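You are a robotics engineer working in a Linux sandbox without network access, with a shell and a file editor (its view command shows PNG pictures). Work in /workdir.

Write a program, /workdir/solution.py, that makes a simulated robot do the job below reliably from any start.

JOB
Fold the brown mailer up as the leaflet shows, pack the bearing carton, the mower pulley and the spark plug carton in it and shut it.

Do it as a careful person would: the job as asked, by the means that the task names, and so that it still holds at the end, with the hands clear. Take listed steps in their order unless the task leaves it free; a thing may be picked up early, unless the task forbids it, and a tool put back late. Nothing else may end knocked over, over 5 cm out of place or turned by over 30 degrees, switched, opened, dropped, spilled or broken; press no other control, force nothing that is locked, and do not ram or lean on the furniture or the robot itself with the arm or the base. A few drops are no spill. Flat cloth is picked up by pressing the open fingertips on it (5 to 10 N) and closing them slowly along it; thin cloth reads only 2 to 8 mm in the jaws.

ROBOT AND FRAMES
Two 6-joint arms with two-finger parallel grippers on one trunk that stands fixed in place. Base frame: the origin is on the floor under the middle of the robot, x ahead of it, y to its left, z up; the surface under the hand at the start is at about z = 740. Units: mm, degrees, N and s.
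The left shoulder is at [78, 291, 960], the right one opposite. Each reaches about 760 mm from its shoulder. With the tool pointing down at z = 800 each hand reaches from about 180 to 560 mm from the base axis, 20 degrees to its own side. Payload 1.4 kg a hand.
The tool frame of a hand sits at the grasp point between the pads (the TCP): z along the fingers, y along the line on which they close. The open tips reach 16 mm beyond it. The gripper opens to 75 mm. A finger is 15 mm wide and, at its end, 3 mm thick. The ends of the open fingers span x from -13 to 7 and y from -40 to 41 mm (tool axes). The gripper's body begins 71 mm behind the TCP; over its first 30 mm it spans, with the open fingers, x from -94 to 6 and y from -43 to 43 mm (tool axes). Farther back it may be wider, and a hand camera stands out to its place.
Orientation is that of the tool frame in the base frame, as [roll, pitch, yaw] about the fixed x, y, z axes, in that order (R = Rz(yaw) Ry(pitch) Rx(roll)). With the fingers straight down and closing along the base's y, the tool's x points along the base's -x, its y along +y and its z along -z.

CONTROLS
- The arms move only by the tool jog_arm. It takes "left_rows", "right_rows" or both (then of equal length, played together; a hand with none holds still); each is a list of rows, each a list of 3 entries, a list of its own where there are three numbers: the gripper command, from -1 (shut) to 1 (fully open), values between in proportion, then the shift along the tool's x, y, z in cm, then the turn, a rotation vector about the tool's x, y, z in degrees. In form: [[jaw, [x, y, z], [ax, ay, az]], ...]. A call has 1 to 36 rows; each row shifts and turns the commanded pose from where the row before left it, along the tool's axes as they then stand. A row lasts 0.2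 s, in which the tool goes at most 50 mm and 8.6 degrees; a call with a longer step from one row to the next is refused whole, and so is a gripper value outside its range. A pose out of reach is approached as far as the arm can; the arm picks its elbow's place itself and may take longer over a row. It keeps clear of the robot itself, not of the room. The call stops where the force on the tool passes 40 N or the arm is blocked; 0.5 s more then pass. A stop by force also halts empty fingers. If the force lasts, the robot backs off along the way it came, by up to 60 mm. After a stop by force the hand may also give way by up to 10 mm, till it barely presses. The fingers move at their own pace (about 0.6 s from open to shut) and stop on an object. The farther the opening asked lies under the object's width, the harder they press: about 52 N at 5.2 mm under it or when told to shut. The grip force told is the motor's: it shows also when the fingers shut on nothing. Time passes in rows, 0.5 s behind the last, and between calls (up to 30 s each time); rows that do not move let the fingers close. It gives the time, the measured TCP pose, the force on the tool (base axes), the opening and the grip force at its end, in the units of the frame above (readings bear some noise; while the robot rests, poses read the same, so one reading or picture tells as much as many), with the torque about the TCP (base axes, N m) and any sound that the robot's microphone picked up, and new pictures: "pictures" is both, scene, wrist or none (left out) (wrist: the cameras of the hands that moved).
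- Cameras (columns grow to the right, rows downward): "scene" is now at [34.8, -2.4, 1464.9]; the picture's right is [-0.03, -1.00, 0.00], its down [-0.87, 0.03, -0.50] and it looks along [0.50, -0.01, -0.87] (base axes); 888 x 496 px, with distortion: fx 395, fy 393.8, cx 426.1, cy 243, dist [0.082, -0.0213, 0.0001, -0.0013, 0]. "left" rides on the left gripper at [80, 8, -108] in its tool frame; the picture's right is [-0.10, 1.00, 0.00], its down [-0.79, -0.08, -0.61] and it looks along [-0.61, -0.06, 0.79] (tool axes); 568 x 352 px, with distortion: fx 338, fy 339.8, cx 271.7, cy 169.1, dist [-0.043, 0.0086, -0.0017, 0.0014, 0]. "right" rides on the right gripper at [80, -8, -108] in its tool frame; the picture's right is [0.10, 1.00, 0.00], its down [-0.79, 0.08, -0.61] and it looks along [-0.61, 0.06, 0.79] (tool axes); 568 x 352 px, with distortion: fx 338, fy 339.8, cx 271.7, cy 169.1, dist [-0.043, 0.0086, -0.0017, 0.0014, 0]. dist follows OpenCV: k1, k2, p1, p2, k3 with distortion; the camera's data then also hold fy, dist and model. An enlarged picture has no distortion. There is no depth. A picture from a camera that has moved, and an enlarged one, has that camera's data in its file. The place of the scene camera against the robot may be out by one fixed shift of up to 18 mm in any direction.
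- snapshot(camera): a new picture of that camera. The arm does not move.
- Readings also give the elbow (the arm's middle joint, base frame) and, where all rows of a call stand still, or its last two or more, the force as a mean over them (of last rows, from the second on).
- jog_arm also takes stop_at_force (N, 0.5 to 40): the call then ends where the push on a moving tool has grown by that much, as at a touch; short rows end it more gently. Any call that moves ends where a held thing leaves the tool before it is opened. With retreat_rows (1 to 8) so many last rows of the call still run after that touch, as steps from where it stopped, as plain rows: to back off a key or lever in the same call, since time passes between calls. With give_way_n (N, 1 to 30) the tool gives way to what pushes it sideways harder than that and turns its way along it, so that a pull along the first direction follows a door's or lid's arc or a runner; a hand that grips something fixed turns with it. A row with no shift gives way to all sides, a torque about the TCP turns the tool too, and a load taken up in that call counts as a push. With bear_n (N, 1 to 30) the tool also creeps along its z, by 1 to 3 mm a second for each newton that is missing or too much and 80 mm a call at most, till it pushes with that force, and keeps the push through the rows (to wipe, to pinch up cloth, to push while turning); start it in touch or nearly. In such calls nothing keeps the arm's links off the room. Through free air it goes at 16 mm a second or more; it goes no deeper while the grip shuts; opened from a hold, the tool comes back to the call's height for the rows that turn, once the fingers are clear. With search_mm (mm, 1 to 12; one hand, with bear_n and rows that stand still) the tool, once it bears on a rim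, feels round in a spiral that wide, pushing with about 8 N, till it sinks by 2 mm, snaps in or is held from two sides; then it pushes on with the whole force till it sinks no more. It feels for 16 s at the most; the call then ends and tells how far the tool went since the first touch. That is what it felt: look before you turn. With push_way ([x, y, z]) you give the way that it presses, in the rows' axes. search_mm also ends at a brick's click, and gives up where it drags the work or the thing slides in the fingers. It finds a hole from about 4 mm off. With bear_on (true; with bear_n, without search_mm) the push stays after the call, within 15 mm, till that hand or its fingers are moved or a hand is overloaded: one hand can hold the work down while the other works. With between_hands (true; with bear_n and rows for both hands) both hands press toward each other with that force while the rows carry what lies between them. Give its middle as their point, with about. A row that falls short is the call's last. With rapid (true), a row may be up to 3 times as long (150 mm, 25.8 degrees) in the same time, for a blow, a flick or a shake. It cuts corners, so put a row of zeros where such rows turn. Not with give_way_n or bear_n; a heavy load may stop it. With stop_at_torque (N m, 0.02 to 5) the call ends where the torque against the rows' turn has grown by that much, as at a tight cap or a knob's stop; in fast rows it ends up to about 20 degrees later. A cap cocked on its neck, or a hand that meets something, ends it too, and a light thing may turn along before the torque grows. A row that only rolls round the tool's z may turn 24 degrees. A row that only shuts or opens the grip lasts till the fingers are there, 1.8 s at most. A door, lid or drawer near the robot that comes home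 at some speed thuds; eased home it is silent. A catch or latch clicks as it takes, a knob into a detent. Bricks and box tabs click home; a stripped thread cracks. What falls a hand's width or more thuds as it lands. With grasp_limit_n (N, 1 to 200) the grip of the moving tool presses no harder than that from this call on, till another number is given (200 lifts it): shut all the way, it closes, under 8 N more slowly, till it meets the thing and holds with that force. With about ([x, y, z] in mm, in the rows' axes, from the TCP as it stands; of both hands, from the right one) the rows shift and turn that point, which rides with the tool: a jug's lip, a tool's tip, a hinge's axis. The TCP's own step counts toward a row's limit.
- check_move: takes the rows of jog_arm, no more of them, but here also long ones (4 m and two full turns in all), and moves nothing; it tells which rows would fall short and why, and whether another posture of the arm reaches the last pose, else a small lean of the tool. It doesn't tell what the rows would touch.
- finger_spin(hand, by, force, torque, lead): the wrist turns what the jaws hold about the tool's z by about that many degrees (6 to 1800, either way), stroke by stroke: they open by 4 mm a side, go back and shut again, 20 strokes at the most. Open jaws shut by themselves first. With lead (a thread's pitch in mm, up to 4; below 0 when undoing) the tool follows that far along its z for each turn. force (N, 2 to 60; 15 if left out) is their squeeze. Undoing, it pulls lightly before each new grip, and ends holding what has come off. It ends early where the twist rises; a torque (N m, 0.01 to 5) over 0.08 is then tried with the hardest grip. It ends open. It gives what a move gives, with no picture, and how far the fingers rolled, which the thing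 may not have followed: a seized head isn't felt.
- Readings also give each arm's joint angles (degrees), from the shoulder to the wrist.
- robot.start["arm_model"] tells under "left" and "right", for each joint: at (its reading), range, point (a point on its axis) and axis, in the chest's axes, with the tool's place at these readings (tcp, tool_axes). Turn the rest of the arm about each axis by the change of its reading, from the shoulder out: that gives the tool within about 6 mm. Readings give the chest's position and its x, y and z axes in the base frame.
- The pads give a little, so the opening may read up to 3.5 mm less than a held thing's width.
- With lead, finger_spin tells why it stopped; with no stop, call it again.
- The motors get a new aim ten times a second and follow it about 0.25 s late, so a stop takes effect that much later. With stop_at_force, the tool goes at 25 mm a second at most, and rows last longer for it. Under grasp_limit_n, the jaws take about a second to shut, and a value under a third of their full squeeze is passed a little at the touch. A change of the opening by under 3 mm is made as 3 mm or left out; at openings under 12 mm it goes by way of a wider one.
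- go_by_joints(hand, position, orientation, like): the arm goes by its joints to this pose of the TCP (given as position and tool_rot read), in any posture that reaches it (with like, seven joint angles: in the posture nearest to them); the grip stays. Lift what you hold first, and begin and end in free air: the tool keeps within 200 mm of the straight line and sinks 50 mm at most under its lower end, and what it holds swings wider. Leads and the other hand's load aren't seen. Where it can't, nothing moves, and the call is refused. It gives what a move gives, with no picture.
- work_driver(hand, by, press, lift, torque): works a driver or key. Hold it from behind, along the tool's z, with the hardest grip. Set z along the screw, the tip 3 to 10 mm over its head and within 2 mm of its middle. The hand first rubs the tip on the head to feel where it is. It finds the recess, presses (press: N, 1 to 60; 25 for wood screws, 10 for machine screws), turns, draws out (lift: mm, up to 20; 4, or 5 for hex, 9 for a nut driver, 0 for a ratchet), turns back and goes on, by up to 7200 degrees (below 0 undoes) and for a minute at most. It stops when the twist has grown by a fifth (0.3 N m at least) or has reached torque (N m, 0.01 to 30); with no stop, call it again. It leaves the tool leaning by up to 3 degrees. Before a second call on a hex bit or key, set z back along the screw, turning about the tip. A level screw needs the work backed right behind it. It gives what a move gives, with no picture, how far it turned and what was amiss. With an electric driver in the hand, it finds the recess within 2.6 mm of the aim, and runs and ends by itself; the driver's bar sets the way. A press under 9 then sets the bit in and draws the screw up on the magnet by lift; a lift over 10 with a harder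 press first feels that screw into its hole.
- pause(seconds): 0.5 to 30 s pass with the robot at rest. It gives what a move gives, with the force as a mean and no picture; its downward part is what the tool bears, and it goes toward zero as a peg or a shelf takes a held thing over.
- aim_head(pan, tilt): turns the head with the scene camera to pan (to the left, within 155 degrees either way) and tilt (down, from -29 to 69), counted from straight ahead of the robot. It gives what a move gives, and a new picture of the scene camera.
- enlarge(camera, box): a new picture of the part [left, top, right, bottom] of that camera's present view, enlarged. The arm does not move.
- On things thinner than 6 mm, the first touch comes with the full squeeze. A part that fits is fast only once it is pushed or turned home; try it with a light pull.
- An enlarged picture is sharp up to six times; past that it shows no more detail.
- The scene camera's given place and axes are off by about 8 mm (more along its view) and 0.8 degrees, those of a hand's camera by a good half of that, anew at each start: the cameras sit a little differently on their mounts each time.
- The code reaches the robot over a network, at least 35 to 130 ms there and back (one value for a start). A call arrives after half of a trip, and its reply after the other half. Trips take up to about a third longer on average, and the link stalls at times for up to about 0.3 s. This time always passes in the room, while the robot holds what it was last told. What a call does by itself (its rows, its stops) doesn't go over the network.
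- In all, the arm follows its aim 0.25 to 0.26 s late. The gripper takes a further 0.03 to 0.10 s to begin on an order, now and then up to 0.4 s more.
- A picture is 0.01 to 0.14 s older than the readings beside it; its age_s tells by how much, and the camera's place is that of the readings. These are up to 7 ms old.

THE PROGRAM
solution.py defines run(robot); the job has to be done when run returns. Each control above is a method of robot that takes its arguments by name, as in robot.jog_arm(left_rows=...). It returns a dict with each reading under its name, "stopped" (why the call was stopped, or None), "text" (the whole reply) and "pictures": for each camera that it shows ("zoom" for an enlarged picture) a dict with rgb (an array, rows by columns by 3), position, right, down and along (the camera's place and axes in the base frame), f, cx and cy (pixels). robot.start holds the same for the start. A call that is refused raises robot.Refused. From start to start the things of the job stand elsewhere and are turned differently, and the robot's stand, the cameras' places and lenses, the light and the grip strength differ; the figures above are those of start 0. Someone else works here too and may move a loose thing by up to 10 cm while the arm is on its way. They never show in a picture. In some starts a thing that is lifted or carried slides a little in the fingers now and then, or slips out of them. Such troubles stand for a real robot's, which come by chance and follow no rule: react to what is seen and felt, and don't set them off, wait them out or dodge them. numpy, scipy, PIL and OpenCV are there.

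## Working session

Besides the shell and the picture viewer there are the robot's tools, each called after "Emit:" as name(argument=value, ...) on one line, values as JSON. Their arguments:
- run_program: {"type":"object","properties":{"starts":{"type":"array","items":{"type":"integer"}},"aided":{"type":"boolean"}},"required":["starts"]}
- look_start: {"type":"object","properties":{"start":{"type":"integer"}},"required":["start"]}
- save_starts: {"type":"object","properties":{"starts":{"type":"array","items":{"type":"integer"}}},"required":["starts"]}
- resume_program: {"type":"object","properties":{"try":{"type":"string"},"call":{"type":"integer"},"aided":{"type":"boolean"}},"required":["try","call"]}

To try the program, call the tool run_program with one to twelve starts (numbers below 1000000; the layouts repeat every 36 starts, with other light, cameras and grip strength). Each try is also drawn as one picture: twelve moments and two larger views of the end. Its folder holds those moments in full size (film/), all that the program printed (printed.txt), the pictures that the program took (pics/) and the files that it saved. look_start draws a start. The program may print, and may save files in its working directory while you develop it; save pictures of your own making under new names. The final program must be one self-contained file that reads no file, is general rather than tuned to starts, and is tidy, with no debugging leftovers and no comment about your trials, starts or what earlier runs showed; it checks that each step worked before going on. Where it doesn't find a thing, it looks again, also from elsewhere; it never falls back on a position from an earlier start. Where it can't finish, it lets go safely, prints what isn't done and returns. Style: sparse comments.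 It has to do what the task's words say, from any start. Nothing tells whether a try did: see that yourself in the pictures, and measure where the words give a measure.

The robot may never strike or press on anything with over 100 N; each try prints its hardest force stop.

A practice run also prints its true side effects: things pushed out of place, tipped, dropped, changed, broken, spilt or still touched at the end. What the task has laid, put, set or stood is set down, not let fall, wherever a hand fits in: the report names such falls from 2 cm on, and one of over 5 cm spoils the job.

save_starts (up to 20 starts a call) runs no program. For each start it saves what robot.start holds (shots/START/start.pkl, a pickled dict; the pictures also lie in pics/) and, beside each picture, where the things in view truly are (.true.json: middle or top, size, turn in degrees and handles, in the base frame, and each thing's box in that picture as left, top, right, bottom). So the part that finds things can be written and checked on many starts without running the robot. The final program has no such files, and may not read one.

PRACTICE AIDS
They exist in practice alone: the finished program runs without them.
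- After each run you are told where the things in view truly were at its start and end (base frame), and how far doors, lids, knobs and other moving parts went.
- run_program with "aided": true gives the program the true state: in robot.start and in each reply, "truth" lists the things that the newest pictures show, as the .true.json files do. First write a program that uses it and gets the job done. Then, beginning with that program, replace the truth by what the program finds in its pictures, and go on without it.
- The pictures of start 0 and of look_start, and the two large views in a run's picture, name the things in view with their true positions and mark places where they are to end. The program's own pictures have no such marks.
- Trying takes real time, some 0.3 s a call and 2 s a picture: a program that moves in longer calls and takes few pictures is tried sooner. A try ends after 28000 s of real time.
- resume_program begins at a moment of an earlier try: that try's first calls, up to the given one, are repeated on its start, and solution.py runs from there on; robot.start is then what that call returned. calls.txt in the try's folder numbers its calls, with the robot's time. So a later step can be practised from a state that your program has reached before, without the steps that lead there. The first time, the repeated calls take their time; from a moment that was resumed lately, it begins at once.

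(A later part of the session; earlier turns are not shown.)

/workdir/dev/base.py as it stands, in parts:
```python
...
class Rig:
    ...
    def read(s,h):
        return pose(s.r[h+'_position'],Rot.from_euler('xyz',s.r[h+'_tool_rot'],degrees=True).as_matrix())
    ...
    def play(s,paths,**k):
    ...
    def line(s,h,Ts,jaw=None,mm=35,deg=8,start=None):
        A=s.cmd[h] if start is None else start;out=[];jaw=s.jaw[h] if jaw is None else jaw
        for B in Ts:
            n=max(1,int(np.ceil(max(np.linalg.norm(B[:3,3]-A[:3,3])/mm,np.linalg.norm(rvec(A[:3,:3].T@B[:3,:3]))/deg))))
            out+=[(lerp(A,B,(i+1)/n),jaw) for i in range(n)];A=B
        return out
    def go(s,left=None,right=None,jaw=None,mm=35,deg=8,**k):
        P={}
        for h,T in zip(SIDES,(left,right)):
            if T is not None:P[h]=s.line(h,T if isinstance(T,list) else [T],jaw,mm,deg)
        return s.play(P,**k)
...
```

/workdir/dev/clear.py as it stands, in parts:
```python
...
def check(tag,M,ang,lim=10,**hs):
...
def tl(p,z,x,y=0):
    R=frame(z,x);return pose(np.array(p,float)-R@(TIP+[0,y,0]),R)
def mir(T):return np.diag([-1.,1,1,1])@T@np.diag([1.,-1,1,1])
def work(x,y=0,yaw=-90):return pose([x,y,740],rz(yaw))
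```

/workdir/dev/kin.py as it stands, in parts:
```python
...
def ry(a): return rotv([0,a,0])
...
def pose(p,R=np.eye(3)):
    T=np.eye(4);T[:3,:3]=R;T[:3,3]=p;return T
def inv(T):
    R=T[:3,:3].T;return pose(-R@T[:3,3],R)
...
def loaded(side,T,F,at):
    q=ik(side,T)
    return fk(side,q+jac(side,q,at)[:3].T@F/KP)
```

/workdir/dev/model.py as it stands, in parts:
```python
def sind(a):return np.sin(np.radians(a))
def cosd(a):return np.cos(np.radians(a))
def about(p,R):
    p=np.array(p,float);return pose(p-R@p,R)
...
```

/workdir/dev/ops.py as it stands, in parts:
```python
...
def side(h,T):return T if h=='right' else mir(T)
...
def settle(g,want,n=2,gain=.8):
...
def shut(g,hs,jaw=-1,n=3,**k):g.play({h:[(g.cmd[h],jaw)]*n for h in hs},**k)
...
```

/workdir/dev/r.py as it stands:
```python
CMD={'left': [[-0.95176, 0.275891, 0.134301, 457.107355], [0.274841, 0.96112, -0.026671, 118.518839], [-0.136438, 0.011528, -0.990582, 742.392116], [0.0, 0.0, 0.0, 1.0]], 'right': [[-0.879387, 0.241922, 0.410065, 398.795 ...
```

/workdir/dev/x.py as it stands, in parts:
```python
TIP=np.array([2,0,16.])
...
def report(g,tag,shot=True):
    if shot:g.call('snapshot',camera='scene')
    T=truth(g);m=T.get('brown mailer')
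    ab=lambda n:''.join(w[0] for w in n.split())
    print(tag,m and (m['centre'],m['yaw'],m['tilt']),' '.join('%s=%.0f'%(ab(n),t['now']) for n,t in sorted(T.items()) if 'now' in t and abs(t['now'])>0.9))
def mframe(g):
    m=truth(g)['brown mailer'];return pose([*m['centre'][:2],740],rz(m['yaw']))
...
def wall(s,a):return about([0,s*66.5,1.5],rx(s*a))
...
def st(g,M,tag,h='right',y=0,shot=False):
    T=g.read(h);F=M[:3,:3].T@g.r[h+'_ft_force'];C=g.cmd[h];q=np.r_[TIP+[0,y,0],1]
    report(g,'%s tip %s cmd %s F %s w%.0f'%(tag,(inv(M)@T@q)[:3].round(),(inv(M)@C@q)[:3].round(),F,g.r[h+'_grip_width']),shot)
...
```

View /workdir/pics/m.png

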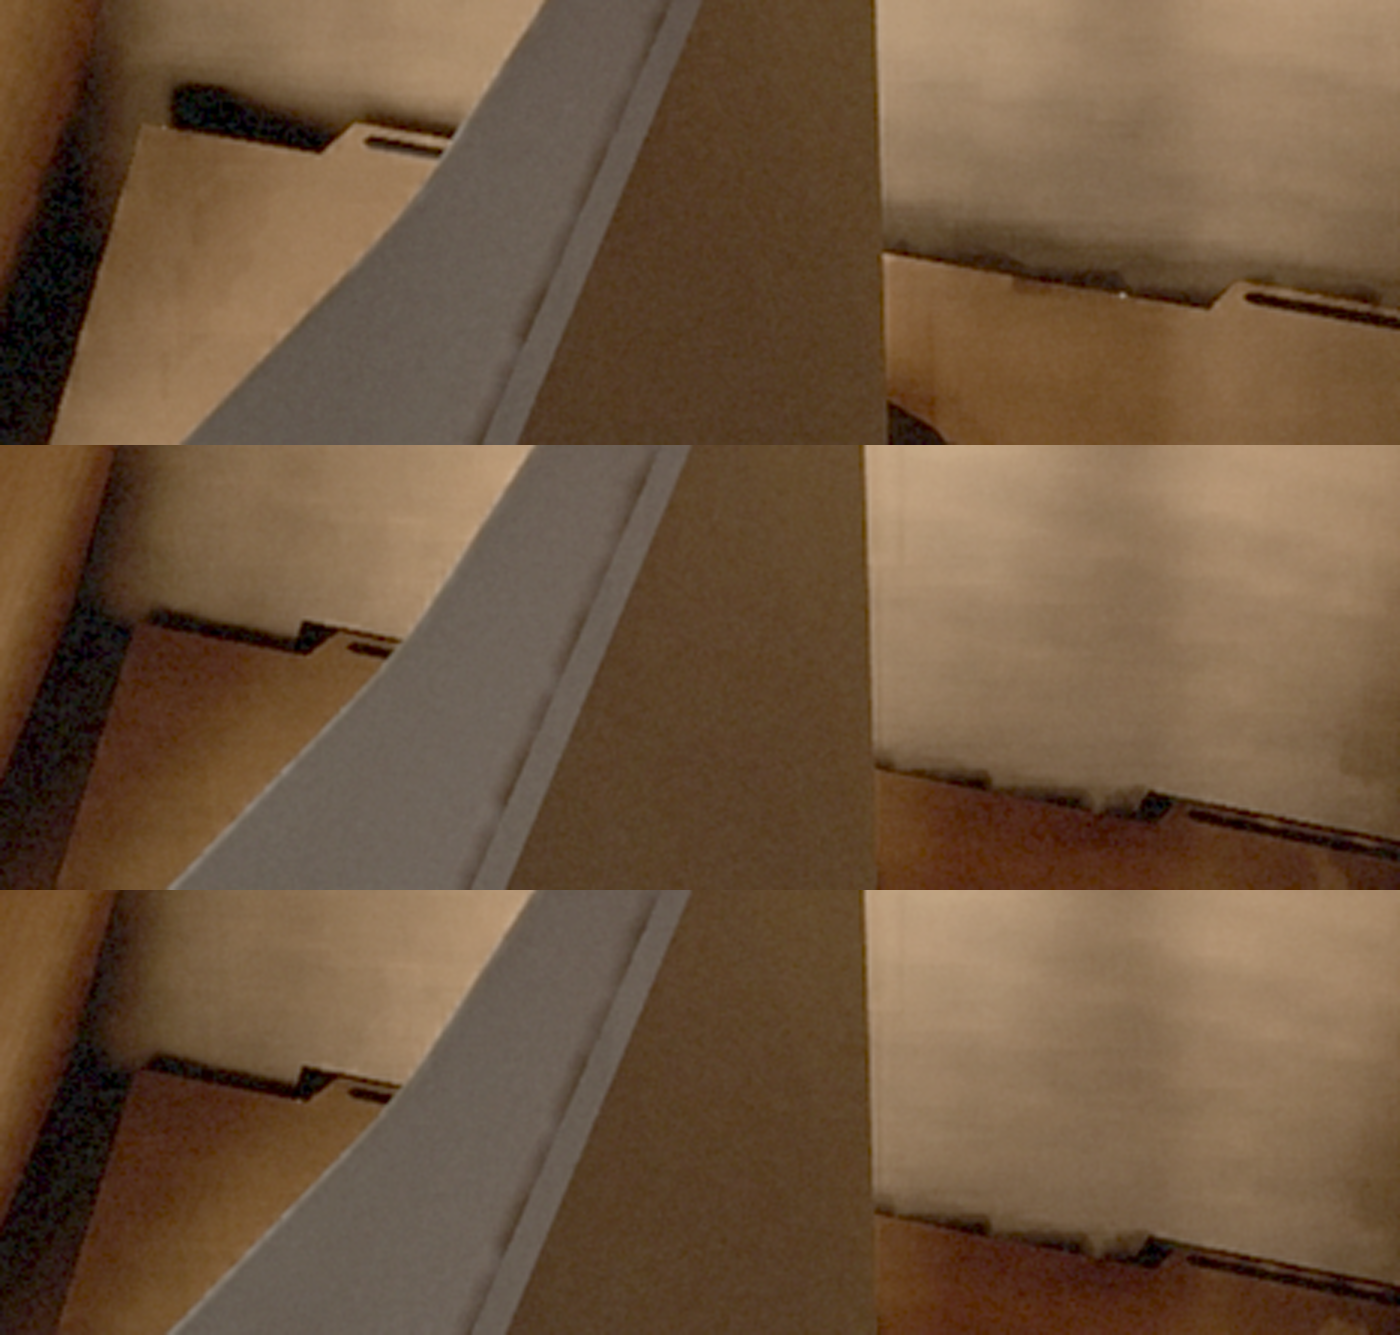

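```bash
cd /workdir; cat dev/e7.py; echo ------; cat dev/e13.py; echo -----; cat dev/kin.py; cat dev/b.sh; cat dev/e10.py | head -30
```

```text
def up(z):return pose([0,0,z])
def regrip(g,h,Ts):
    shut(g,[h],-.7);g.go(**{h:Ts});shut(g,[h],n=4)
def carry(g,M,W,T):
    g.go(**{h:[lerp(M,W,t)@side(h,T) for t in np.linspace(0,1,12)] for h in SIDES},mm=15);st2(g,W,'moved');return W
def wall_up(g,s):
    f1,f2,f3,t1,p3,pm,x1,x2=(0,26,40,42,55,137,410,430) if s>0 else (10,55,102,38,35,142,345,400)
    M=mframe(g)
    lift_pair(g,M,105,62.5,s*93);M=mframe(g)
    v=s*104
    both(g,M,[R([190,v,30],40)],jaw=1)
    both(g,M,[R([185,v,5],40),R([152,v,5],40),EG(s,0,40,f1,-37.5)],mm=8)
    P=[(EG(s,0,40,f1,-37.5*c),2*c-1) for c in (.85,.7,.55,.4,.25,.15)]+[(EG(s,0,40,f1),-.7)]
    g.play({h:[(M@side(h,T),j) for T,j in P] for h in SIDES});at2(g,M,EG(s,0,40,f1))
    shut(g,SIDES,n=4);st2(g,M,'pinch')
    both(g,M,[EG(s,a,40,f1) for a in np.linspace(5,t1,9)])
    for h in SIDES:regrip(g,h,[M@side(h,EG(s,t1,40,f)) for f in np.linspace(f1,f2,9)])
    st2(g,M,'regrip')
    W=lambda a:up(np.interp(a,[45,70,105,130,150],[0,14,14,0,-6]))@EG(s,a,np.interp(a,[45,70,90,100,140],[40,22,2,-4,-10]),f2)
    both(g,M,[W(a) for a in np.arange(t1+5,85,5)]+[W(85)])
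    M=carry(g,M,pose([x1,0,740],rz(-90)),W(85))
    both(g,M,[W(a) for a in np.linspace(90,152,14)],pictures='both');st2(g,M,'top')
    g.call('pause',seconds=30)
    both(g,M,[W(a) for a in np.linspace(148,90,13)]);st2(g,M,'90')
    M=carry(g,M,pose([x2,0,740],rz(-90)),W(90))
    both(g,M,[up(14*(s>0))@EG(s,90,a,f2) for a in np.linspace(5,p3,8)])
    for h in SIDES:regrip(g,h,[M@side(h,up(14*(s>0))@EG(s,90,p3,f)) for f in np.linspace(f2,f3,9)])
    both(g,M,[EG(s,91,p3,f3)],mm=8);st2(g,M,'regrip')
    for h in ('right','left'):
        E=lambda a:M@side(h,EG(s,91,a,f3))
        g.go(**{h:[E(a) for a in np.linspace(p3,pm,18)]},pictures='both');st2(g,M,'ear')
        g.call('pause',seconds=30)
        g.go(**{h:[E(a) for a in np.linspace(pm,84,10)]});shut(g,[h],-.3)
        g.go(**{h:[E(84)@pose([0,0,-55]),up(50)@E(84)@pose([0,0,-55])]},mm=15);st2(g,M,'free')
        H=lambda w:M@side(h,tl([190,0,w],lean(30,15),[0,-1,0]))
        if h=='right':g.go(right=[H(120),H(25)],jaw=-1);settle(g,{h:H(25)});hold(g,h,H(3),10)
    unhold(g,'right',M@tl([190,0,3],lean(30,15),[0,-1,0]))
    both(g,M,[R([240,-20,130],25,15)],jaw=1,pictures='both');at2(g,M,R([240,-20,130],25,15));report(g,'end')
def run(robot):
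    g=Rig(robot)
    wall_up(g,1);wall_up(g,-1)
------
def roll(g,h,held=False):
    o='left' if h=='right' else 'right';M=mframe(g)
    S=lambda T:M@side(h,T)
    H=lambda w:S(tl([-10,-10,w],lean(-22,20),[0,-1,0]))
    if not held:
        g.play({o:g.line(o,[H(130),H(30)],-1),h:g.line(h,[S(R([265,0,120],12,10)),S(R([263,0,20],12,10))],1)})
        settle(g,{o:H(30),h:S(R([263,0,20],12,10))})
        hold(g,o,H(3),22);report(g,'held');M=mframe(g)
    V=lambda fu,fw:M[:3,:3]@[fu if h=='right' else -fu,0,fw]
    sg=-1 if h=='right' else 1
    def P(a):
        r=np.interp(a,[0,70,90,130],[68,66,56,47]);N=np.interp(a,[0,50,75,100],[5,5,1,-1]);Ft=np.interp(a,[0,25,90,130],[1,4.5,4.5,6.5])
        cu,cw=np.interp(a,[60,130],[179,174]),np.interp(a,[60,130],[-1,6])
        return loaded(h,S(R([cu+r*cosd(a),0,cw+r*sind(a)],12,np.interp(a,[0,70],[10,20]))),V(-N*cosd(a)-Ft*sind(a),-N*sind(a)+Ft*cosd(a)),TIP+[0,sg*37.5,0])
    if 0:
        g.go(**{h:[S(R([260,0,-3],12,10)),loaded(h,S(R([247,0,-2],12,10)),V(-5,0),TIP)]+[P(a) for a in range(0,141,5)]},mm=7,pictures='scene');report(g,'lift',0)
    G=lambda u,w,t,k=0:S(tl([u,0,w],lean(t,20),[0,-1,0],-k/2))
    g.play({h:g.line(h,[G(215,100,8,75),G(215,50,8,75),G(186,50,8,75)],1,15)+[(G(179+k/2,48-(75-k)/6,0),k/37.5-1) for k in ()]});report(g,'back',0)
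    g.play({h:[(G(np.interp(k,[20,75],[187,182]),np.interp(k,[20,75],[42,50]),np.interp(k,[20,75],[0,8]),k),k/37.5-1) for k in np.linspace(70,20,7)]})
    g.play({h:[(G(177,42,0),-1)]*3},pictures='both');st(g,M,'pinch',h)
    def L(a):
        t=-.4*a;return loaded(h,G(108.2+68.5*cosd(a)+40*sind(t),1.5+68.5*sind(a)+40*cosd(t),t),V(-4.5*sind(a),4.5*cosd(a)),TIP)
    g.go(**{h:[L(a) for a in range(0,51,5)]},mm=7,pictures='both');st(g,M,'lifted',h)
    g.go(**{h:G(160,72,-8)},mm=10);shut(g,[h],0);report(g,'let',0)
    g.go(**{h:[G(165,120,0),G(230,120,30)]},mm=20);report(g,'set')
    g.go(**{h:[S(Q(215,50,58)),S(Q(200,10,58))]},jaw=-1,mm=20);settle(g,{h:S(Q(200,10,58))})
    A=lambda a,r,t=58,F=4:loaded(h,S(Q(108.2+r*cosd(a)+3*sind(a),1.5+r*sind(a)-3*cosd(a),t)),V(-F*sind(a),F*cosd(a)),TIP)
    g.go(**{h:[S(Q(160,10,58)),A(25,54,58,2),A(35,52)]},mm=8,pictures='both');report(g,'35',0)
    g.go(**{h:[A(a,np.interp(a,[35,70],[52,44]),58,5) for a in range(40,71,5)]},mm=8);report(g,'70',0)
    g.go(**{h:[A(a,44,58,6) for a in range(75,91,5)]},mm=8,pictures='both');st(g,M,'90',h)
    def K(w,t,k,fw=0,fu=6):return loaded(h,S(Q(111,w,t,k)),V(-fu,-fw),TIP+[0,sg*k/2,0]),k/37.5-1
    g.play({h:[K(46,58,k) for k in np.linspace(5,68,12)]});report(g,'open',0)
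    g.play({h:[K(*x) for x in np.linspace((46,58,68,0),(48,28,56,5),10)]},pictures='both');st(g,M,'t28',h)
    g.play({h:[K(*x) for x in np.linspace((48,28,56,5),(46,0,44,5),10)]},pictures='both');st(g,M,'t0',h)
    g.play({h:[K(*x) for x in np.linspace((46,0,44,5,6),(20,0,42,9,4),10)]},pictures='both');st(g,M,'low',h)
    g.play({h:[K(*x) for x in np.linspace((20,0,42,9,4),(20,0,9,3,0),8)]+[(K(20,0,9,3,0)[0],-1)]*3},pictures='both');st(g,M,'shut',h)
    g.play({h:[(S(Q(118,22,0,26)),26/37.5-1)]*3});st(g,M,'open',h)
    g.go(**{h:S(Q(118,110,0,26))},mm=15,pictures='both');report(g,'out',0)
    if not held:unhold(g,o,H(3));report(g,'done')
def run(robot):
    g=Rig(robot);report(g,'start')
    roll(g,'right',True)
-----
import numpy as np
from scipy.spatial.transform import Rotation as Rot

def rotv(v):
    return Rot.from_rotvec(np.radians(v)).as_matrix()
def rx(a): return rotv([a,0,0])
def ry(a): return rotv([0,a,0])
def rz(a): return rotv([0,0,a])
def pose(p,R=np.eye(3)):
    T=np.eye(4);T[:3,:3]=R;T[:3,3]=p;return T
def inv(T):
    R=T[:3,:3].T;return pose(-R@T[:3,3],R)
def unit(v):
    v=np.asarray(v,float);return v/np.linalg.norm(v)
def rvec(R): return np.degrees(Rot.from_matrix(R).as_rotvec())
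def frame(z,x):
    z=unit(z);x=np.asarray(x,float);x=unit(x-z*(x@z));return np.c_[x,np.cross(z,x),z]
DOWN=np.diag([-1.,1,-1])
LO=np.array([-148,-88,2,-88,2,-118.]);HI=np.array([173,118,175,88,178,118.])
def fk(side,q,all=False):
    s=1 if side=='left' else -1
    R=rz(-s*q[0]);p=np.array([60,300*s,960.])+R@[20,0,0];P=[p]
    R=R@ry(q[1]);p=p+R@[0,0,264];P.append(p)
    R=R@ry(q[2]-90);p=p+R@[245,0,60];P.append(p)
    R=R@ry(q[3]);p=p+R@[74,0,0];P.append(p)
    R=R@rz(s*(q[4]-90))@rx(-s*q[5])
    T=pose(p+R@[166.3,0,-44],R@np.array([[0,0,1],[0,1,0],[-1,0,0.]]))
    return (T,P) if all else T
def ik(side,T):
    s=1 if side=='left' else -1
    w=T[:3,3]+T[:3,:3]@[-44,0,-166.3]
    d=w-[60,300*s,960];a=np.arctan2(d[1],d[0]);Rb=rz(np.degrees(a))
    M=Rb.T@T[:3,:3]@np.array([[0,0,1],[0,1,0],[-1,0,0.]]).T
    e=M[:,0];yaw=np.degrees(np.arcsin(np.clip(e[1],-1,1)));pit=np.degrees(np.arctan2(-e[2],e[0]))
    if pit<-120:pit+=360
    N=(ry(pit)@rz(yaw)).T@M;roll=np.degrees(np.arctan2(N[2,1],N[1,1]))
    c=Rb.T@d-[20,0,0]-ry(pit)@[74,0,0];r=np.hypot(c[0],c[2]);L=np.hypot(245,60)
    k=(r*r-264**2-L*L)/(2*264*L)
    if abs(k)>1:return None
    b=np.arccos(k);q1=np.degrees(np.arctan2(c[0],c[2])-np.arctan2(L*np.sin(b),264+L*np.cos(b)))
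    q2=np.degrees(b+np.arctan2(60,245))
    return np.array([-s*np.degrees(a),q1,q2,pit-q1-q2+90,90+s*yaw,-s*roll])
def margin(side,T):
    q=ik(side,T)
    if q is None:return -99
    return min((q-np.maximum(LO,[-999,-999,20,-999,-999,-999])).min(),(HI-q).min())
KP=np.radians([80,80,80,10,10,10.])*1000
def jac(side,q,at):
    T=fk(side,q);J=np.zeros((6,6))
    for i in range(6):
        U=fk(side,q+np.eye(6)[i]*.01);J[:3,i]=((U-T)@np.r_[at,1])[:3]*100;J[3:,i]=np.radians(rvec(U[:3,:3]@T[:3,:3].T))*100
    return np.degrees(J)
def loaded(side,T,F,at):
    q=ik(side,T)
    return fk(side,q+jac(side,q,at)[:3].T@F/KP)
#!/bin/bash
# build solution.py from dev parts
cd /workdir; cat $(for f in "$@"; do echo dev/$f.py; done) > solution.py; python3 -m py_compile solution.py
def up(z):return pose([0,0,z])
def Q(u,w,t,o=0,v=0,f=25):
    return tl([u,v,w],lean(t,f),[0,-1,0],-o/2)
def reset_back(g,h,th0,dwell):
    M=mframe(g);E=lambda th:M@side(h,EG(1,th,84,42))
    g.go(**{h:[up(40)@E(th0)@pose([0,0,-55]),E(th0)@pose([0,0,-45])]},jaw=-.1);settle(g,{h:E(th0)@pose([0,0,-45])})
    g.go(**{h:E(th0)},mm=12);shut(g,[h],n=4);report(g,'pinched')
    g.go(**{h:[E(a) for a in np.linspace(th0,94,8)]+[loaded(h,E(96),[0,0,-6],TIP)]},mm=8,deg=4,pictures='both');report(g,'pushed')
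    g.call('pause',seconds=dwell)
    g.go(**{h:E(90)},mm=8,deg=4);shut(g,[h],-.1);report(g,'opened',0)
    g.go(**{h:[E(86)@pose([0,0,-55]),up(50)@E(86)@pose([0,0,-55])]},mm=15);report(g,'free',0)
def roll(g,h):
    o='left' if h=='right' else 'right';M=mframe(g)
    S=lambda T:M@side(h,T)
    H=lambda w:S(tl([-10,-10,w],lean(-22,20),[0,-1,0]))
    g.play({o:g.line(o,[H(130),H(30)],-1),h:g.line(h,[S(R([265,0,120],12,10)),S(R([263,0,20],12,10))],1)})
    settle(g,{o:H(30),h:S(R([263,0,20],12,10))})
    hold(g,o,H(3),22);report(g,'held');M=mframe(g)
    V=lambda fu,fw:M[:3,:3]@[fu if h=='right' else -fu,0,fw]
    sg=-1 if h=='right' else 1
    def P(a):
        r=np.interp(a,[0,70,90],[68,66,56]);N=np.interp(a,[0,50,75],[5,5,1]);Ft=np.interp(a,[0,25],[1,4.5])
        return loaded(h,S(R([179+r*cosd(a),0,-1+r*sind(a)],12,10)),V(-N*cosd(a)-Ft*sind(a),-N*sind(a)+Ft*cosd(a)),TIP+[0,sg*37.5,0])
    g.go(**{h:[S(R([260,0,-3],12,10)),loaded(h,S(R([247,0,-2],12,10)),V(-5,0),TIP)]+[P(a) for a in range(0,101,5)]},mm=7,pictures='scene');report(g,'lift',0)
    g.go(**{h:[S(R([200,0,50],12,10)),S(R([255,0,45],12,10)),S(R([265,0,90],12,10))]},mm=12);report(g,'set')
    g.go(**{h:[S(Q(275,60,58)),S(Q(265,11,58))]},jaw=-1,mm=20);settle(g,{h:S(Q(265,11,58))})
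    A=lambda a,r,t=58,F=4:loaded(h,S(Q(108.2+r*cosd(a)+3*sind(a),1.5+r*sind(a)-3*cosd(a),t)),V(-F*sind(a),F*cosd(a)),TIP)
    g.go(**{h:[S(Q(200,10,58)),A(7,76),A(15,70),A(25,60),A(35,52)]},mm=8,pictures='both');report(g,'35',0)
    g.go(**{h:[A(a,np.interp(a,[35,70],[52,44]),58,5) for a in range(40,71,5)]},mm=8,pictures='both');report(g,'70',0)
    g.go(**{h:[A(a,44,58,6) for a in range(75,91,5)]},mm=8,pictures='both');st(g,M,'90',h)
```

```bash
cd /workdir; cat dev/clear.py; cat dev/t4.py; cut -c1-260 runs/032_start7/printed.txt | tail -70
```

```text
import sys,os;D='/workdir/dev'
exec(open(D+'/kin.py').read());exec(open(D+'/model.py').read())
import cv2
from scipy.spatial import cKDTree
def boxpts(x0,x1,y0,y1,z0,z1,st=7):
    g=[np.linspace(a,b,max(2,int(abs(b-a)/st)+2)) for a,b in((x0,x1),(y0,y1),(z0,z1))]
    return np.stack(np.meshgrid(*g),-1).reshape(-1,3)
def ball(c,r):
    k=np.arange(70)+.5;z=1-2*k/70;a=k*2.39996;s=np.sqrt(1-z*z);return c+r*np.c_[s*np.cos(a),s*np.sin(a),z]
def hand(h,T,jaw):
    w=(jaw+1)*18.75;o={}
    for s,n in((1,'f+'),(-1,'f-')):
        P=[]
        for d in list(range(0,30,3))+list(range(30,88,6)):
            x0=np.interp(d,[0,30,70,87],[-1,-31,-70,-94]);t=np.interp(d,[0,30,70,87],[3,9,27,20])
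            P+=[[x,s*(w+y),16-d] for x in np.linspace(x0,7,int((7-x0)/5)+2) for y in (0,t*np.interp(x,[x0,x0+.5*(7-x0),7],[.5,1,1]))]
        o[n]=np.array(P)
    o['body']=boxpts(-94,6,-45,45,-101,-68,10)
    o['motor']=np.array([[-44+30*cosd(a),30*sind(a),z] for a in range(0,360,30) for z in range(-170,-100,10)])
    sg=1 if h=='left' else -1
    o['cam']=np.vstack([boxpts(72,100,sg*8-13,sg*8+13,-134,-102),boxpts(0,80,-9,9,-115,-97)])
    o={k:v@T[:3,:3].T+T[:3,3] for k,v in o.items()}
    q=ik(h,T)
    if q is not None:
        P=fk(h,q,True)[1]
        o['wrist']=np.vstack([ball(P[3],48),ball(P[2],48)]);o['arm']=np.vstack([ball(p,38) for p in np.linspace(P[2],P[1],6)[1:]])
    return o
def polydist(poly,Q):
    A=np.array(poly,float);B=np.roll(A,-1,0);E=B-A;d=Q[:,None,:2]-A
    t=np.clip((d*E).sum(2)/(E*E).sum(1),0,1);e=np.linalg.norm(d-t[...,None]*E,axis=2).min(1)
    y=Q[:,1:2];cr=((A[:,1]>y)!=(B[:,1]>y))&(Q[:,:1]<A[:,0]+(y-A[:,1])*E[:,0]/np.where(E[:,1]==0,1e-9,E[:,1]))
    e=np.where(cr.sum(1)%2==1,0,e)
    return np.hypot(e,Q[:,2]-1.5)-1.5
def check(tag,M,ang,lim=10,**hs):
    out=[];H={}
    for h,(T,j) in hs.items():
        T=M@T;H[h]=P=hand(h,T,j);m=margin(h,T);s=[]
        for part,X in P.items():
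            Y=X@inv(M)[:3,:3].T+inv(M)[:3,3]
            if Y[:,2].min()<lim:s.append('%s/table %.0f'%(part,Y[:,2].min()))
            for n in PANELS:
                I=inv(place(n,ang));d=polydist(PANELS[n][3],Y@I[:3,:3].T+I[:3,3]).min()
                if d<lim and not(place(n,ang)[2,2]>.999 and abs(place(n,ang)[2,3])<1):s.append('%s/%s %.0f'%(part,n,d))
            c=np.linalg.norm(np.maximum(0,np.c_[X[:,0]-155,X[:,2]-895]),axis=1).min()
            if c<25 and part!='arm':s.append('%s/CHEST %.0f'%(part,c))
        out.append('%s m%.0f %s'%(h[0].upper(),m,', '.join(s)))
    if len(H)==2:
        d=cKDTree(np.vstack(list(H['left'].values()))).query(np.vstack(list(H['right'].values())))[0].min()
        out.append('arms %.0f'%d)
    print(tag,' | '.join(out))
def draw(M,ang,views=((-60,25),(0,5),(-90,5)),S=380,**hs):
    ims=[]
    for az,el in views:
        f=-np.array([cosd(el)*cosd(az),cosd(el)*sind(az),sind(el)]);r=unit(np.cross(f,[0,0,1]));d=np.cross(f,r);k=S/560
        pr=lambda X:np.c_[(X-[0,20,110])@r*k+S/2,(X-[0,20,110])@d*k+S/2]
        im=np.full((S,S,3),255,np.uint8);items=[]
        for n in PANELS:
            T=place(n,ang);X=np.c_[PANELS[n][3],np.full(len(PANELS[n][3]),1.5)]@T[:3,:3].T+T[:3,3]
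            cv2.polylines(im,[pr(X).astype(np.int32)],True,(30,90,170),1,cv2.LINE_AA)
        for h,(T,j) in hs.items():
            for part,X in hand(h,M@T,j).items():
                Y=X@inv(M)[:3,:3].T+inv(M)[:3,3];o=im.copy()
                cv2.fillPoly(o,[cv2.convexHull(pr(Y).astype(np.int32))],(200,60,0) if h=='left' else (0,130,0));im=cv2.addWeighted(im,.7,o,.3,0)
        ims.append(im)
    return np.hstack(ims)
TIP=np.array([2,0,16.])
def tl(p,z,x,y=0):
    R=frame(z,x);return pose(np.array(p,float)-R@(TIP+[0,y,0]),R)
def mir(T):return np.diag([-1.,1,1,1])@T@np.diag([1.,-1,1,1])
def work(x,y=0,yaw=-90):return pose([x,y,740],rz(yaw))
exec(open('/workdir/dev/clear.py').read())
def lean(t,f=0):return [-sind(t)*cosd(f),sind(f),-cosd(t)*cosd(f)]
def EG(s,th,ph,f,y=0,u=139,h=38):
    n='bear' if s>0 else 'fear';ang={'back' if s>0 else 'front':th,n+'R':ph}
    return place(n+'R',ang)@tl([u,s*(66.5+h),1.5],[-cosd(f),-s*sind(f),0],[s*sind(f),-cosd(f),0],y)
def Q(u,w,t,o=0,v=0,f=25):return tl([u,v,w],lean(t,f),[0,-1,0],-o/2)
M=work(403,-3,-93);A=dict(front=85,fearL=82,fearR=82,bearL=80,bearR=82)
for th in (68,94):check('ear %d'%th,M,{**A,'back':th},right=(EG(1,th,84,42),-.1))
H=tl([-10,-10,3],lean(-22,20),[0,-1,0])
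for w,t,k in((46,58,68),(48,28,56),(46,0,44),(24,0,9)):check('roll %d'%t,M,{**A,'back':90,'outerR':90,'innerR':170},right=(Q(111,w,t,k),k/37.5-1),left=(H,-1))
up ([361.0, -47.0, 742.0], -91.0, 0) lbe=38 rbe=44
pair ([360.0, -48.0, 742.0], -91.0, 0) lbe=16 rbe=18
pinch l e[ 4 0 10] r[-1 -2 1] w2 r e[-0 -1 -3] r[3 0 3] w2 | ([359.0, -62.0, 748.0], -91.0, 3) lbe=43 llw=1 low=2 rbe=38
regrip l e[ 2 -1 4] r[-2 -2 2] w2 r e[-0 0 4] r[-1 1 -1] w2 | ([356.0, -46.0, 745.0], -99.0, 3) bw=34 lbe=46 llw=1 rbe=38
moved l e[ 6 -14  8] r[-6 -4 0] w2 r e[1 5 9] r[2 2 0] w2 | ([401.0, -17.0, 759.0], -86.0, 7) bw=78 lbe=3 llw=1 rbe=14 rlw=-8 row=5
top l e[ 1 -5 5] r[-6 -4 0] w4 r e[-5 6 33] r[5 4 3] w3 | ([410.0, -17.0, 747.0], -81.0, 5) bw=141 lbe=-9 llw=1 low=1 rbe=-5 rfe=1 riw=1 rlw=-22 rwt=1
90 l e[ 4 -11  2] r[-4 -3 0] w2 r e[-1 11 8] r[5 1 1] w2 | ([407.0, -20.0, 756.0], -84.0, 5) bw=88 lbe=-4 llw=1 rbe=10 riw=1 rlw=-15 row=2 rwt=1
moved l e[ 3 -13  2] r[-5 -3 1] w2 r e[-0 8 8] r[4 1 1] w2 | ([425.0, -19.0, 756.0], -84.0, 5) bw=87 lbe=-4 llw=1 rbe=10 riw=1 rlw=-16 row=2 rwt=1
regrip l e[ 0 -1 -1] r[-0 -0 -1] w2 r e[-2 2 8] r[0 1 0] w2 | ([428.0, -1.0, 750.0], -92.0, 5) lbe=57 lfe=1 llw=1 rbe=57 riw=1 rlw=-10 row=4 rwt=1
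ear l e[-2 3 1] r[ 1 1 -0] w2 r e[ 0 -3 6] r[-2 2 -0] w2 | ([433.0, 3.0, 752.0], -93.0, 5) bw=90 lbe=58 llw=1 l=-3 rbe=138 rlw=-10 row=4 rwt=1
free l e[-3 -2 -3] r[-1 -0 1] w2 r e[ 0 -1 0] r[-0 1 0] w26 | ([430.0, 0.0, 749.0], -90.0, 4) bw=88 lbe=57 lfe=1 llw=1 rbe=82 rlw=-10 row=4 rwt=1
ear l e[-10 -12 -7] r[-4 3 -2] w2 r e[-15 26 26] r[5 5 0] w0 | ([422.0, -1.0, 750.0], -88.0, 1) bw=86 lbe=132 lfe=1 llw=1 low=4 lwt=2 l=-1 rbe=82 rfe=1 riw=6 row=-10 rwt=4
free l e[-1 0 -3] r[-0 -0 -0] w26 r e[-15 26 26] r[5 5 0] w0 | ([425.0, 0.0, 744.0], -89.0, 1) lbe=79 lfe=1 llw=1 low=3 lwt=1 l=-1 rbe=82 rfe=1 row=1
end ([425.0, 0.0, 744.0], -89.0, 1) lbe=79 lfe=1 liw=1 llw=1 low=3 lwt=1 rbe=82 rlw=-10 row=1
up ([417.0, -5.0, 741.0], -90.0, 0) lbe=79 lfe=44 liw=2 low=5 lwt=2 rbe=82 rfe=46
pair ([420.0, -22.0, 741.0], -88.0, 0) lbe=79 lfe=19 liw=1 lwt=1 rbe=82 rfe=20
pinch l e[-1 2 -0] r[-1 0 2] w2 r e[-3 1 4] r[1 1 0] w3 | ([425.0, -23.0, 744.0], -91.0, 1) fw=1 lbe=78 lfe=41 liw=1 lwt=1 rbe=82 rfe=38
regrip l e[1 1 3] r[ 1 -1 -0] w2 r e[-2 5 4] r[2 1 2] w2 | ([434.0, -26.0, 744.0], -93.0, 2) fw=34 lbe=78 lfe=37 liw=1 rbe=82 rfe=39
moved l e[4 8 8] r[ 1 -2 0] w2 r e[-5 10 5] r[5 1 2] w2 | ([359.0, 4.0, 753.0], -88.0, 5) fw=83 lbe=78 lfe=11 low=3 lwt=2 rbe=82 rfe=2
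top l e[ 8 9 35] r[-3 -3 4] w3 r e[-1 8 16] r[7 5 3] w3 | ([348.0, 6.0, 745.0], -82.0, 3) fw=142 lbe=78 lfe=-6 lwt=1 rbe=82 rfe=-12
90 l e[ 6 -8 10] r[-4 -4 1] w2 r e[-4 4 5] r[2 2 1] w2 | ([343.0, 7.0, 753.0], -84.0, 4) fw=93 lbe=78 lfe=8 low=2 lwt=3 rbe=82 rfe=-7
moved l e[ 7 -7 10] r[-2 -3 1] w2 r e[-2 9 6] r[3 1 1] w2 | ([403.0, 7.0, 754.0], -82.0, 5) bw=67 fw=91 lbe=78 lfe=10 low=2 lwt=2 rbe=82 rfe=-9
regrip l e[-2 -0 2] r[ 0 -0 -0] w2 r e[-0 -1 1] r[ 0 0 -0] w2 | ([406.0, 0.0, 749.0], -91.0, 3) fw=88 lbe=78 lfe=35 low=3 lwt=1 rbe=82 rfe=30
ear l e[7 5 4] r[ 2 -1 -1] w2 r e[-2 4 -3] r[ 2 -1 -1] w3 | ([403.0, -15.0, 748.0], -95.0, 3) bw=68 fw=86 lbe=78 lfe=32 low=2 lwt=1 rbe=82 rfe=140
free l e[3 0 4] r[ 0 -0 -0] w2 r e[ 2 1 -2] r[ 0 -1 0] w26 | ([404.0, -7.0, 748.0], -92.0, 3) fw=87 lbe=78 lfe=34 low=2 lwt=1 rbe=82 rfe=81 rlw=-10
ear l e[-12  1  8] r[-0 1 1] w2 r e[-18 21 22] r[4 6 0] w0 | ([404.0, -3.0, 746.0], -94.0, 2) fw=90 lbe=78 lfe=138 lwt=1 rbe=82 rfe=81 row=2
free l e[-3 -0 -2] r[-0 -0 -0] w26 r e[-18 21 22] r[5 6 0] w0 | ([403.0, -3.0, 742.0], -93.0, 0) fw=85 lbe=78 lfe=82 rbe=82 rfe=81 rlw=-10
end ([403.0, -3.0, 742.0], -93.0, 0) lbe=78 lfe=82 lwt=1 rbe=82 rfe=81 rlw=-10
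```

```bash
cd /workdir
cat dev/res.py; sed -n 130,142p runs/033_start7/calls.txt | cut -c1-200
cat > dev/t5.py <<'E'
exec(open('/workdir/dev/clear.py').read())
def lean(t,f=0):return [-sind(t)*cosd(f),sind(f),-cosd(t)*cosd(f)]
def Q(u,w,t,o=0,v=0,f=25):return tl([u,v,w],lean(t,f),[0,-1,0],-o/2)
M=work(403,-3,-90);A=dict(front=90,back=90,fearL=90,fearR=85,bearL=90,bearR=85)
H=mir(Q(105,10,0,f=22))
for tag,a,T,k in[('under',(8,0,0),Q(232,10,58),0),('45',(45,0,0),Q(108+120*.707,86,58),0),('90',(90,0,0),Q(110,120,58),0),('top45',(90,45,0),Q(73,106,58),0),
  ('open',(90,45,0),Q(111,46,58,68),68),('28',(90,90,0),Q(111,48,28,56),56),('0',(90,90,45),Q(111,46,0,44),44),('sq',(90,90,90),Q(110,20,0,9),9)]:
    check(tag,M,{**A,'outerR':a[0],'topR':a[1],'innerR':a[2]},left=(H,-1),right=(T,k/37.5-1))
E
python dev/t5.py
```

```text
# usage: res.py left=037:425.7 right=039:485.2  -> dev/r.py with the commanded poses at those moments
import sys,pickle,glob
o={}
for a in sys.argv[1:]:
    h,x=a.split('=');n,t=x.split(':');L=pickle.load(open(glob.glob('/workdir/runs/%s_*/log.pkl'%n)[0],'rb'))
    c,r=min(L,key=lambda e:abs(e[1]['clock']-float(t)));o[h]=c[h].round(6).tolist();print(h,r['clock'],c[h][:3,3].round(1),r[h+'_position'])
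open('/workdir/dev/r.py','w').write('CMD=%r\n'%o)
130 383.4 s jog_arm
131 384.8 s jog_arm
132 386.4 s jog_arm
133 386.5 s snapshot
134 389.9 s jog_arm
135 390.0 s snapshot
136 410.7 s pause
137 412.7 s jog_arm
138 414.1 s jog_arm
139 416.2 s jog_arm
140 418.6 s jog_arm
141 419.4 s jog_arm
142 420.2 s jog_arm
under L m62 f+/table 8, f+/fearL -1, f+/bearL -1, f-/table 8, f-/fearL -1, f-/bearL -1, body/lid 7, body/wingL 7 | R m29 f+/table 9, f+/innerR -1, f-/table 6, f-/innerR 0 | arms 300
45 L m62 f+/table 8, f+/fearL -1, f+/bearL -1, f-/table 8, f-/fearL -1, f-/bearL -1, body/lid 7, body/wingL 7 | R m32 f+/innerR -1, f-/innerR -1 | arms 250
90 L m62 f+/table 8, f+/fearL -1, f+/bearL -1, f-/table 8, f-/fearL -1, f-/bearL -1, body/lid 7, body/wingL 7 | R m37 f+/innerR -1, f-/innerR -1 | arms 167
top45 L m62 f+/table 8, f+/fearL -1, f+/bearL -1, f-/table 8, f-/fearL -1, f-/bearL -1, body/lid 7, body/wingL 7 | R m37 f+/innerR -1, f-/innerR -1 | arms 130
open L m62 f+/table 8, f+/fearL -1, f+/bearL -1, f-/table 8, f-/fearL -1, f-/bearL -1, body/lid 7, body/wingL 7 | R m36 f+/innerR -1, f-/fearR -1, f-/bearR 1, f-/outerR -0 | arms 132
28 L m62 f+/table 8, f+/fearL -1, f+/bearL -1, f-/table 8, f-/fearL -1, f-/bearL -1, body/lid 7, body/wingL 7 | R m46 f+/innerR 2, f-/fearR -1, f-/bearR 1, f-/outerR 0 | arms 120
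0 L m62 f+/table 8, f+/fearL -1, f+/bearL -1, f-/table 8, f-/fearL -1, f-/bearL -1, body/lid 7, body/wingL 7 | R m62 f+/innerR 5, f-/fearR -1, f-/bearR -1, f-/outerR 1, f-/topR 1, f-/innerR 8 | arms 101
sq L m62 f+/table 8, f+/fearL -1, f+/bearL -1, f-/table 8, f-/fearL -1, f-/bearL -1, body/lid 7, body/wingL 7 | R m58 f+/fearR 6, f+/bearR 7, f+/outerR 6, f+/topR -1, f+/innerR -1, f-/fearR -1, f-/bearR -1, f-/outerR 0, f-/topR 0, f-/innerR 7 | arms 118
```

```bash
cd /workdir; cat > dev/e14.py <<'E'
def up(z):return pose([0,0,z])
def Q(u,w,t,o=0,v=0,f=25):return tl([u,v,w],lean(t,f),[0,-1,0],-o/2)
def J(k):return k/37.5-1
def grab_ears(g,o,M):
    H=lambda u,w,v=0:M@side(o,Q(u,w,0,0,v,27))
    g.go(**{o:[H(112,120),H(112,75)]},jaw=J(50));settle(g,{o:H(112,75)})
    g.go(**{o:H(110,30)},mm=12)
    g.play({o:[(H(u,30),J(k)) for u,k in np.linspace((110,50),(105,12),5)]+[(H(105,30),-1)]*6},grasp_limit_n=7);st(g,M,'light',o,shot=True)
    g.go(**{o:loaded(o,H(105,9),[0,0,-8],TIP)},mm=4,pictures='both');st(g,M,'slid',o)
    shut(g,[o],n=4,grasp_limit_n=200);st(g,M,'firm',o,shot=True)
    return (inv(M)@g.read(o)@np.r_[TIP,1])[2]
def roll(g,h,w0):
    o='left' if h=='right' else 'right';M=mframe(g);sg=-1 if h=='right' else 1
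    S=lambda T:M@side(h,T)
    V=lambda fu,fw:M[:3,:3]@[-sg*fu,0,fw]
    H=mir(Q(105,w0,0,0,0,27));press=loaded(o,S(H),[0,0,-20],(inv(S(H))@S(pose([-60,0,0])))[:3,3])
    g.play({o:g.line(o,[S(about([-108,0,0],ry(-9))@H)],-1,6,2),h:g.line(h,[S(Q(285,70,58)),S(Q(275,11,58))],-1)})
    settle(g,{h:S(Q(275,11,58))});report(g,'tilt')
    g.go(**{h:S(Q(228,11,58))},mm=12,pictures='both');report(g,'under',0)
    g.go(**{o:[S(H),press]},mm=6,deg=2);st(g,M,'press',o,shot=True)
    def U(u,w,t,k,fu,fw):return loaded(h,S(Q(u,w,t,-k)),V(fu,fw),TIP+[0,-sg*k/2,0]),J(k) if k>0 else -1
    def A(a,r,k,F=2.3):return U(108.2+r*cosd(a)+3*sind(a),1.5+r*sind(a)-3*cosd(a),58,k,-F*sind(a),F*cosd(a))
    g.play({h:[A(a,122,0) for a in np.linspace(6,45,11)]},pictures='both');st(g,M,'45',h)
    g.play({h:[A(*x) for x in np.linspace((48,122,6),(90,118,68),12)]},pictures='both');st(g,M,'90',h)
    def B(q,r,F):return U(108.2-r*sind(q)+2*cosd(q),68.6+r*cosd(q)+2*sind(q),58,68,-F*cosd(q),-F*sind(q))
    g.play({h:[B(*x) for x in [(0,50,3.5),(0,50,5)]+list(np.linspace((4,50,6),(43,48,6),9))]},pictures='both');st(g,M,'top',h)
    def K(w,t,k,fw=0,fu=6):return loaded(h,S(Q(111,w,t,k)),V(-fu,-fw),TIP+[0,sg*k/2,0]),J(k)
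    g.play({h:[K(*x) for x in np.linspace((46,58,68,4),(48,28,56,6),10)]},pictures='both');st(g,M,'t28',h)
    g.play({h:[K(*x) for x in np.linspace((48,28,56,6),(46,0,44,6),10)]},pictures='both');st(g,M,'t0',h)
    g.play({h:[K(*x) for x in np.linspace((46,0,44,6,6),(20,0,42,9,4),10)]},pictures='both');st(g,M,'low',h)
    g.play({h:[K(*x) for x in np.linspace((20,0,42,9,4),(20,0,9,3,0),8)]+[(K(20,0,9,3,0)[0],-1)]*3},pictures='both');st(g,M,'shut',h)
    g.play({h:[(S(Q(118,22,0,26)),J(26))]*3});st(g,M,'open',h,shot=True)
def run(robot):
    g=Rig(robot);report(g,'start');M=mframe(g)
    roll(g,'right',grab_ears(g,'left',M))
E
python dev/res.py left=033:416.2 right=033:416.2; dev/b.sh kin model r base x ops e14
```

```text
left 416.2 [378.  211.5 900.7] [377.3, 211.8, 900.1]
right 416.2 [ 384.9 -116.1  884.2] [385.6, -118.9, 878.6]
```

Emit:
resume_program(try="runs/033_start7", call=139, aided=true)

```text
start 7: the program ran to its end; ended at 464 s after 25 calls; force stops 0; side effects: spares box left front ear is still touched; spares box left back ear is still touched; picture: runs/042_start7/film.png
truly, at the start (base frame, mm): brown mailer middle [367.0, -46.0, 741.0], turned -90.0 degrees; bearing carton middle [418.0, 270.0, 748.0], turned 34.0 degrees; brown mailer inside top [371.0, -46.0, 743.0], turned -90.0 degrees; mower pulley middle [452.0, -342.0, 748.0], turned -23.0 degrees; spark plug carton middle [492.0, 403.0, 749.0], turned -170.0 degrees; brown mailer left inner wall middle [368.0, 169.0, 741.0], turned to 0.0 degrees (shut 90.0, open 0.0); brown mailer right front ear middle [268.0, -180.0, 741.0], turned to -0.0 degrees (shut 90.0, open 0.0); brown mailer right outer wall middle [367.0, -188.0, 741.0], turned to 0.0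 degrees (shut 90.0, open 0.0); brown mailer front wall middle [268.0, -45.0, 741.0], turned to 0.0 degrees (shut 90.0, open 0.0); brown mailer left wall top middle [368.0, 133.0, 741.0], turned to 0.0 degrees (shut 90.0, open 0.0); brown mailer right wall top middle [366.0, -225.0, 741.0], turned to 0.0 degrees (shut 90.0, open 0.0); brown mailer left outer wall middle [368.0, 96.0, 741.0], turned to 0.0 degrees (shut 90.0, open 0.0); brown mailer left front ear middle [269.0, 90.0, 741.0], turned to -0.0 degrees (shut 90.0, open 0.0); brown mailer right inner wall middle [366.0, -261.0, 741.0], turned to 0.0 degrees (shut 90.0, open 0.0); brown mailer right back ear middle [465.0, -181.0, 741.0], turned to 0.0 degrees (shut 90.0, open 0.0); brown mailer back wall middle [467.0, -46.0, 741.0], turned to -0.0 degrees (shut 90.0, open 0.0)
truly, at the end (base frame, mm): brown mailer middle [434.0, -2.0, 742.0], turned -106.0 degrees; bearing carton middle [427.0, 297.0, 748.0], turned 34.0 degrees; brown mailer inside top [437.0, -3.0, 744.0], turned -106.0 degrees; mower pulley middle [452.0, -342.0, 748.0], turned -23.0 degrees; spark plug carton middle [492.0, 403.0, 749.0], turned -170.0 degrees; brown mailer right outer wall middle [404.0, -106.0, 775.0], turned to 89.7 degrees (shut 90.0, open 0.0); brown mailer right inner wall middle [406.0, -100.0, 777.0], turned to 103.4 degrees (shut 90.0, open 0.0); brown mailer right front ear middle [368.0, -93.0, 776.0], turned to 89.6 degrees (shut 90.0, open 0.0); brown mailer left front ear middle [424.0, 110.0, 778.0], turned to 89.0 degrees (shut 90.0, open 0.0); brown mailer right wall top middle [405.0, -104.0, 809.0], turned to 75.8 degrees (shut 90.0, open 0.0); brown mailer left back ear middle [500.0, 89.0,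 778.0], turned to 88.2 degrees (shut 90.0, open 0.0); brown mailer left outer wall middle [472.0, 135.0, 744.0], turned to 0.6 degrees (shut 90.0, open 0.0); brown mailer left wall top middle [482.0, 171.0, 745.0], turned to 0.8 degrees (shut 90.0, open 0.0); brown mailer left inner wall middle [491.0, 206.0, 746.0], turned to 0.7 degrees (shut 90.0, open 0.0); brown mailer left lid wing middle [542.0, 94.0, 876.0], turned to 0.1 degrees (shut 90.0, open 0.0); brown mailer front wall middle [367.0, 17.0, 776.0], turned to 85.2 degrees (shut 90.0, open 0.0)
truly, parts that move: brown mailer left inner wall turns from 90 (shut) to 0 (open) degrees: 0 at the start, 0 to 0.7 on the way, 0.7 at the end; brown mailer right front ear turns from 90 (shut) to 0 (open) degrees: -0 at the start, -0 to 90 on the way, 89.6 at the end; brown mailer right outer wall turns from 90 (shut) to 0 (open) degrees: 0 at the start, 0 to 90.4 on the way, 89.7 at the end; brown mailer front wall turns from 90 (shut) to 0 (open) degrees: 0 at the start, 0 to 85.3 on the way, 85.2 at the end; brown mailer left wall top turns from 90 (shut) to 0 (open) degrees: 0 at the start, 0 to 0.8 on the way, 0.8 at the end; brown mailer right wall top turns from 90 (shut) to 0 (open) degrees: 0 at the start, 0 to 93.2 on the way, 75.8 at the end; brown mailer left outer wall turns from 90 (shut) to 0 (open) degrees: 0 at the start, 0 to 4.6 on the way, 0.6 at the end; brown mailer left front ear turns from 90 (shut) to 0 (open) degrees: -0 at the start, -0 to 96 on the way, 89 at the end
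start ([429.0, 1.0, 741.0], -104.0, 0) bw=82 fw=85 lfe=82 rbe=78 rfe=81 rlw=-10
light tip [-108.    1.   30.] cmd [-105.   -0.   30.] F [-0.3  0.4  0.9] w2 ([428.0, -2.0, 742.0], -104.0, 0) bw=81 fw=84 lbe=90 lfe=89 rbe=78 rfe=81 rlw=-10
slid tip [-104.    3.   27.] cmd [-112.  -35.  -18.] F [-0.  -5.4 17.5] w2 ([430.0, -3.0, 741.0], -104.0, 0) bw=83 fw=85 lbe=96 lfe=96 rbe=78 rfe=81 rlw=-10
firm tip [-104.    3.   27.] cmd [-112.  -35.  -18.] F [ 1.1 -6.7 17.3] w2 ([430.0, -3.0, 741.0], -104.0, 0) bw=83 fw=85 lbe=96 lfe=96 rbe=78 rfe=81 rlw=-10
tilt ([433.0, -4.0, 750.0], -104.0, 5) bw=83 fw=85 lbe=94 lfe=93 low=4
under ([433.0, -3.0, 750.0], -104.0, 5) bw=83 fw=85 lbe=94 lfe=93 low=5 row=1
press tip [-122.   -2.   24.] cmd [-142.  -93.  -33.] F [ 0.3 -5.1 19.8] w3 ([432.0, -3.0, 741.0], -104.0, 0) bw=84 fw=85 lbe=86 lfe=86 riw=4 row=8 rwt=4
45 tip [193.   3.  88.] cmd [191.   0.  94.] F [ 2.5 -0.2 -0.9] w0 ([432.0, -3.0, 741.0], -104.0, 0) lbe=86 lfe=86 rbe=80 rfe=81 riw=7 row=40 rwt=8
90 tip [126.  -1.  92.] cmd [125.  -2.  94.] F [ 1.7 -0.3  1.5] w68 ([432.0, -3.0, 741.0], -104.0, 0) fw=85 lbe=86 lfe=86 rfe=89 riw=6 rlw=-10 row=85 rwt=7
top tip [92. -5. 74.] cmd [ 96. -14.  61.] F [ 2.1 -0.8  3.8] w68 ([432.0, -3.0, 741.0], -104.0, 0) fw=85 lbe=86 lfe=86 rfe=90 riw=13 rlw=-10 row=90 rwt=35
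t28 tip [80. -5. 56.] cmd [ 71. -14.  59.] F [3.  0.2 0.9] w56 ([432.0, -2.0, 741.0], -104.0, 0) fw=85 lbe=86 lfe=86 rfe=90 riw=11 rlw=-10 row=90 rwt=86
   >> stopped in row 10 (right hand): the held thing left the tool; the commanded pose is now the measured one
t0 tip [76. -5. 43.] cmd [51. -5. 44.] F [3.2 0.4 4.6] w44 ([435.0, 1.0, 742.0], -105.0, 0) bw=85 fw=85 lbe=89 lfe=90 rfe=90 riw=38 row=90 rwt=92
low tip [78. -8. 12.] cmd [ 73. -15.   6.] F [1.8 0.5 4.3] w41 ([435.0, 1.0, 742.0], -105.0, 0) bw=85 fw=85 lbe=89 lfe=90 rfe=90 riw=60 row=90 rwt=92
shut tip [99. -9. 11.] cmd [113.  -8.  12.] F [-2.   0.5  0.1] w8 ([434.0, -1.0, 742.0], -106.0, 0) fw=85 lbe=88 lfe=89 rfe=90 riw=109 row=90 rwt=71
open tip [102.  -4.  17.] cmd [105.   0.  22.] F [ 0.4  0.6 -1.3] w26 ([434.0, -2.0, 742.0], -106.0, 0) fw=85 lbe=88 lfe=89 rfe=90 riw=103 row=90 rwt=76
```

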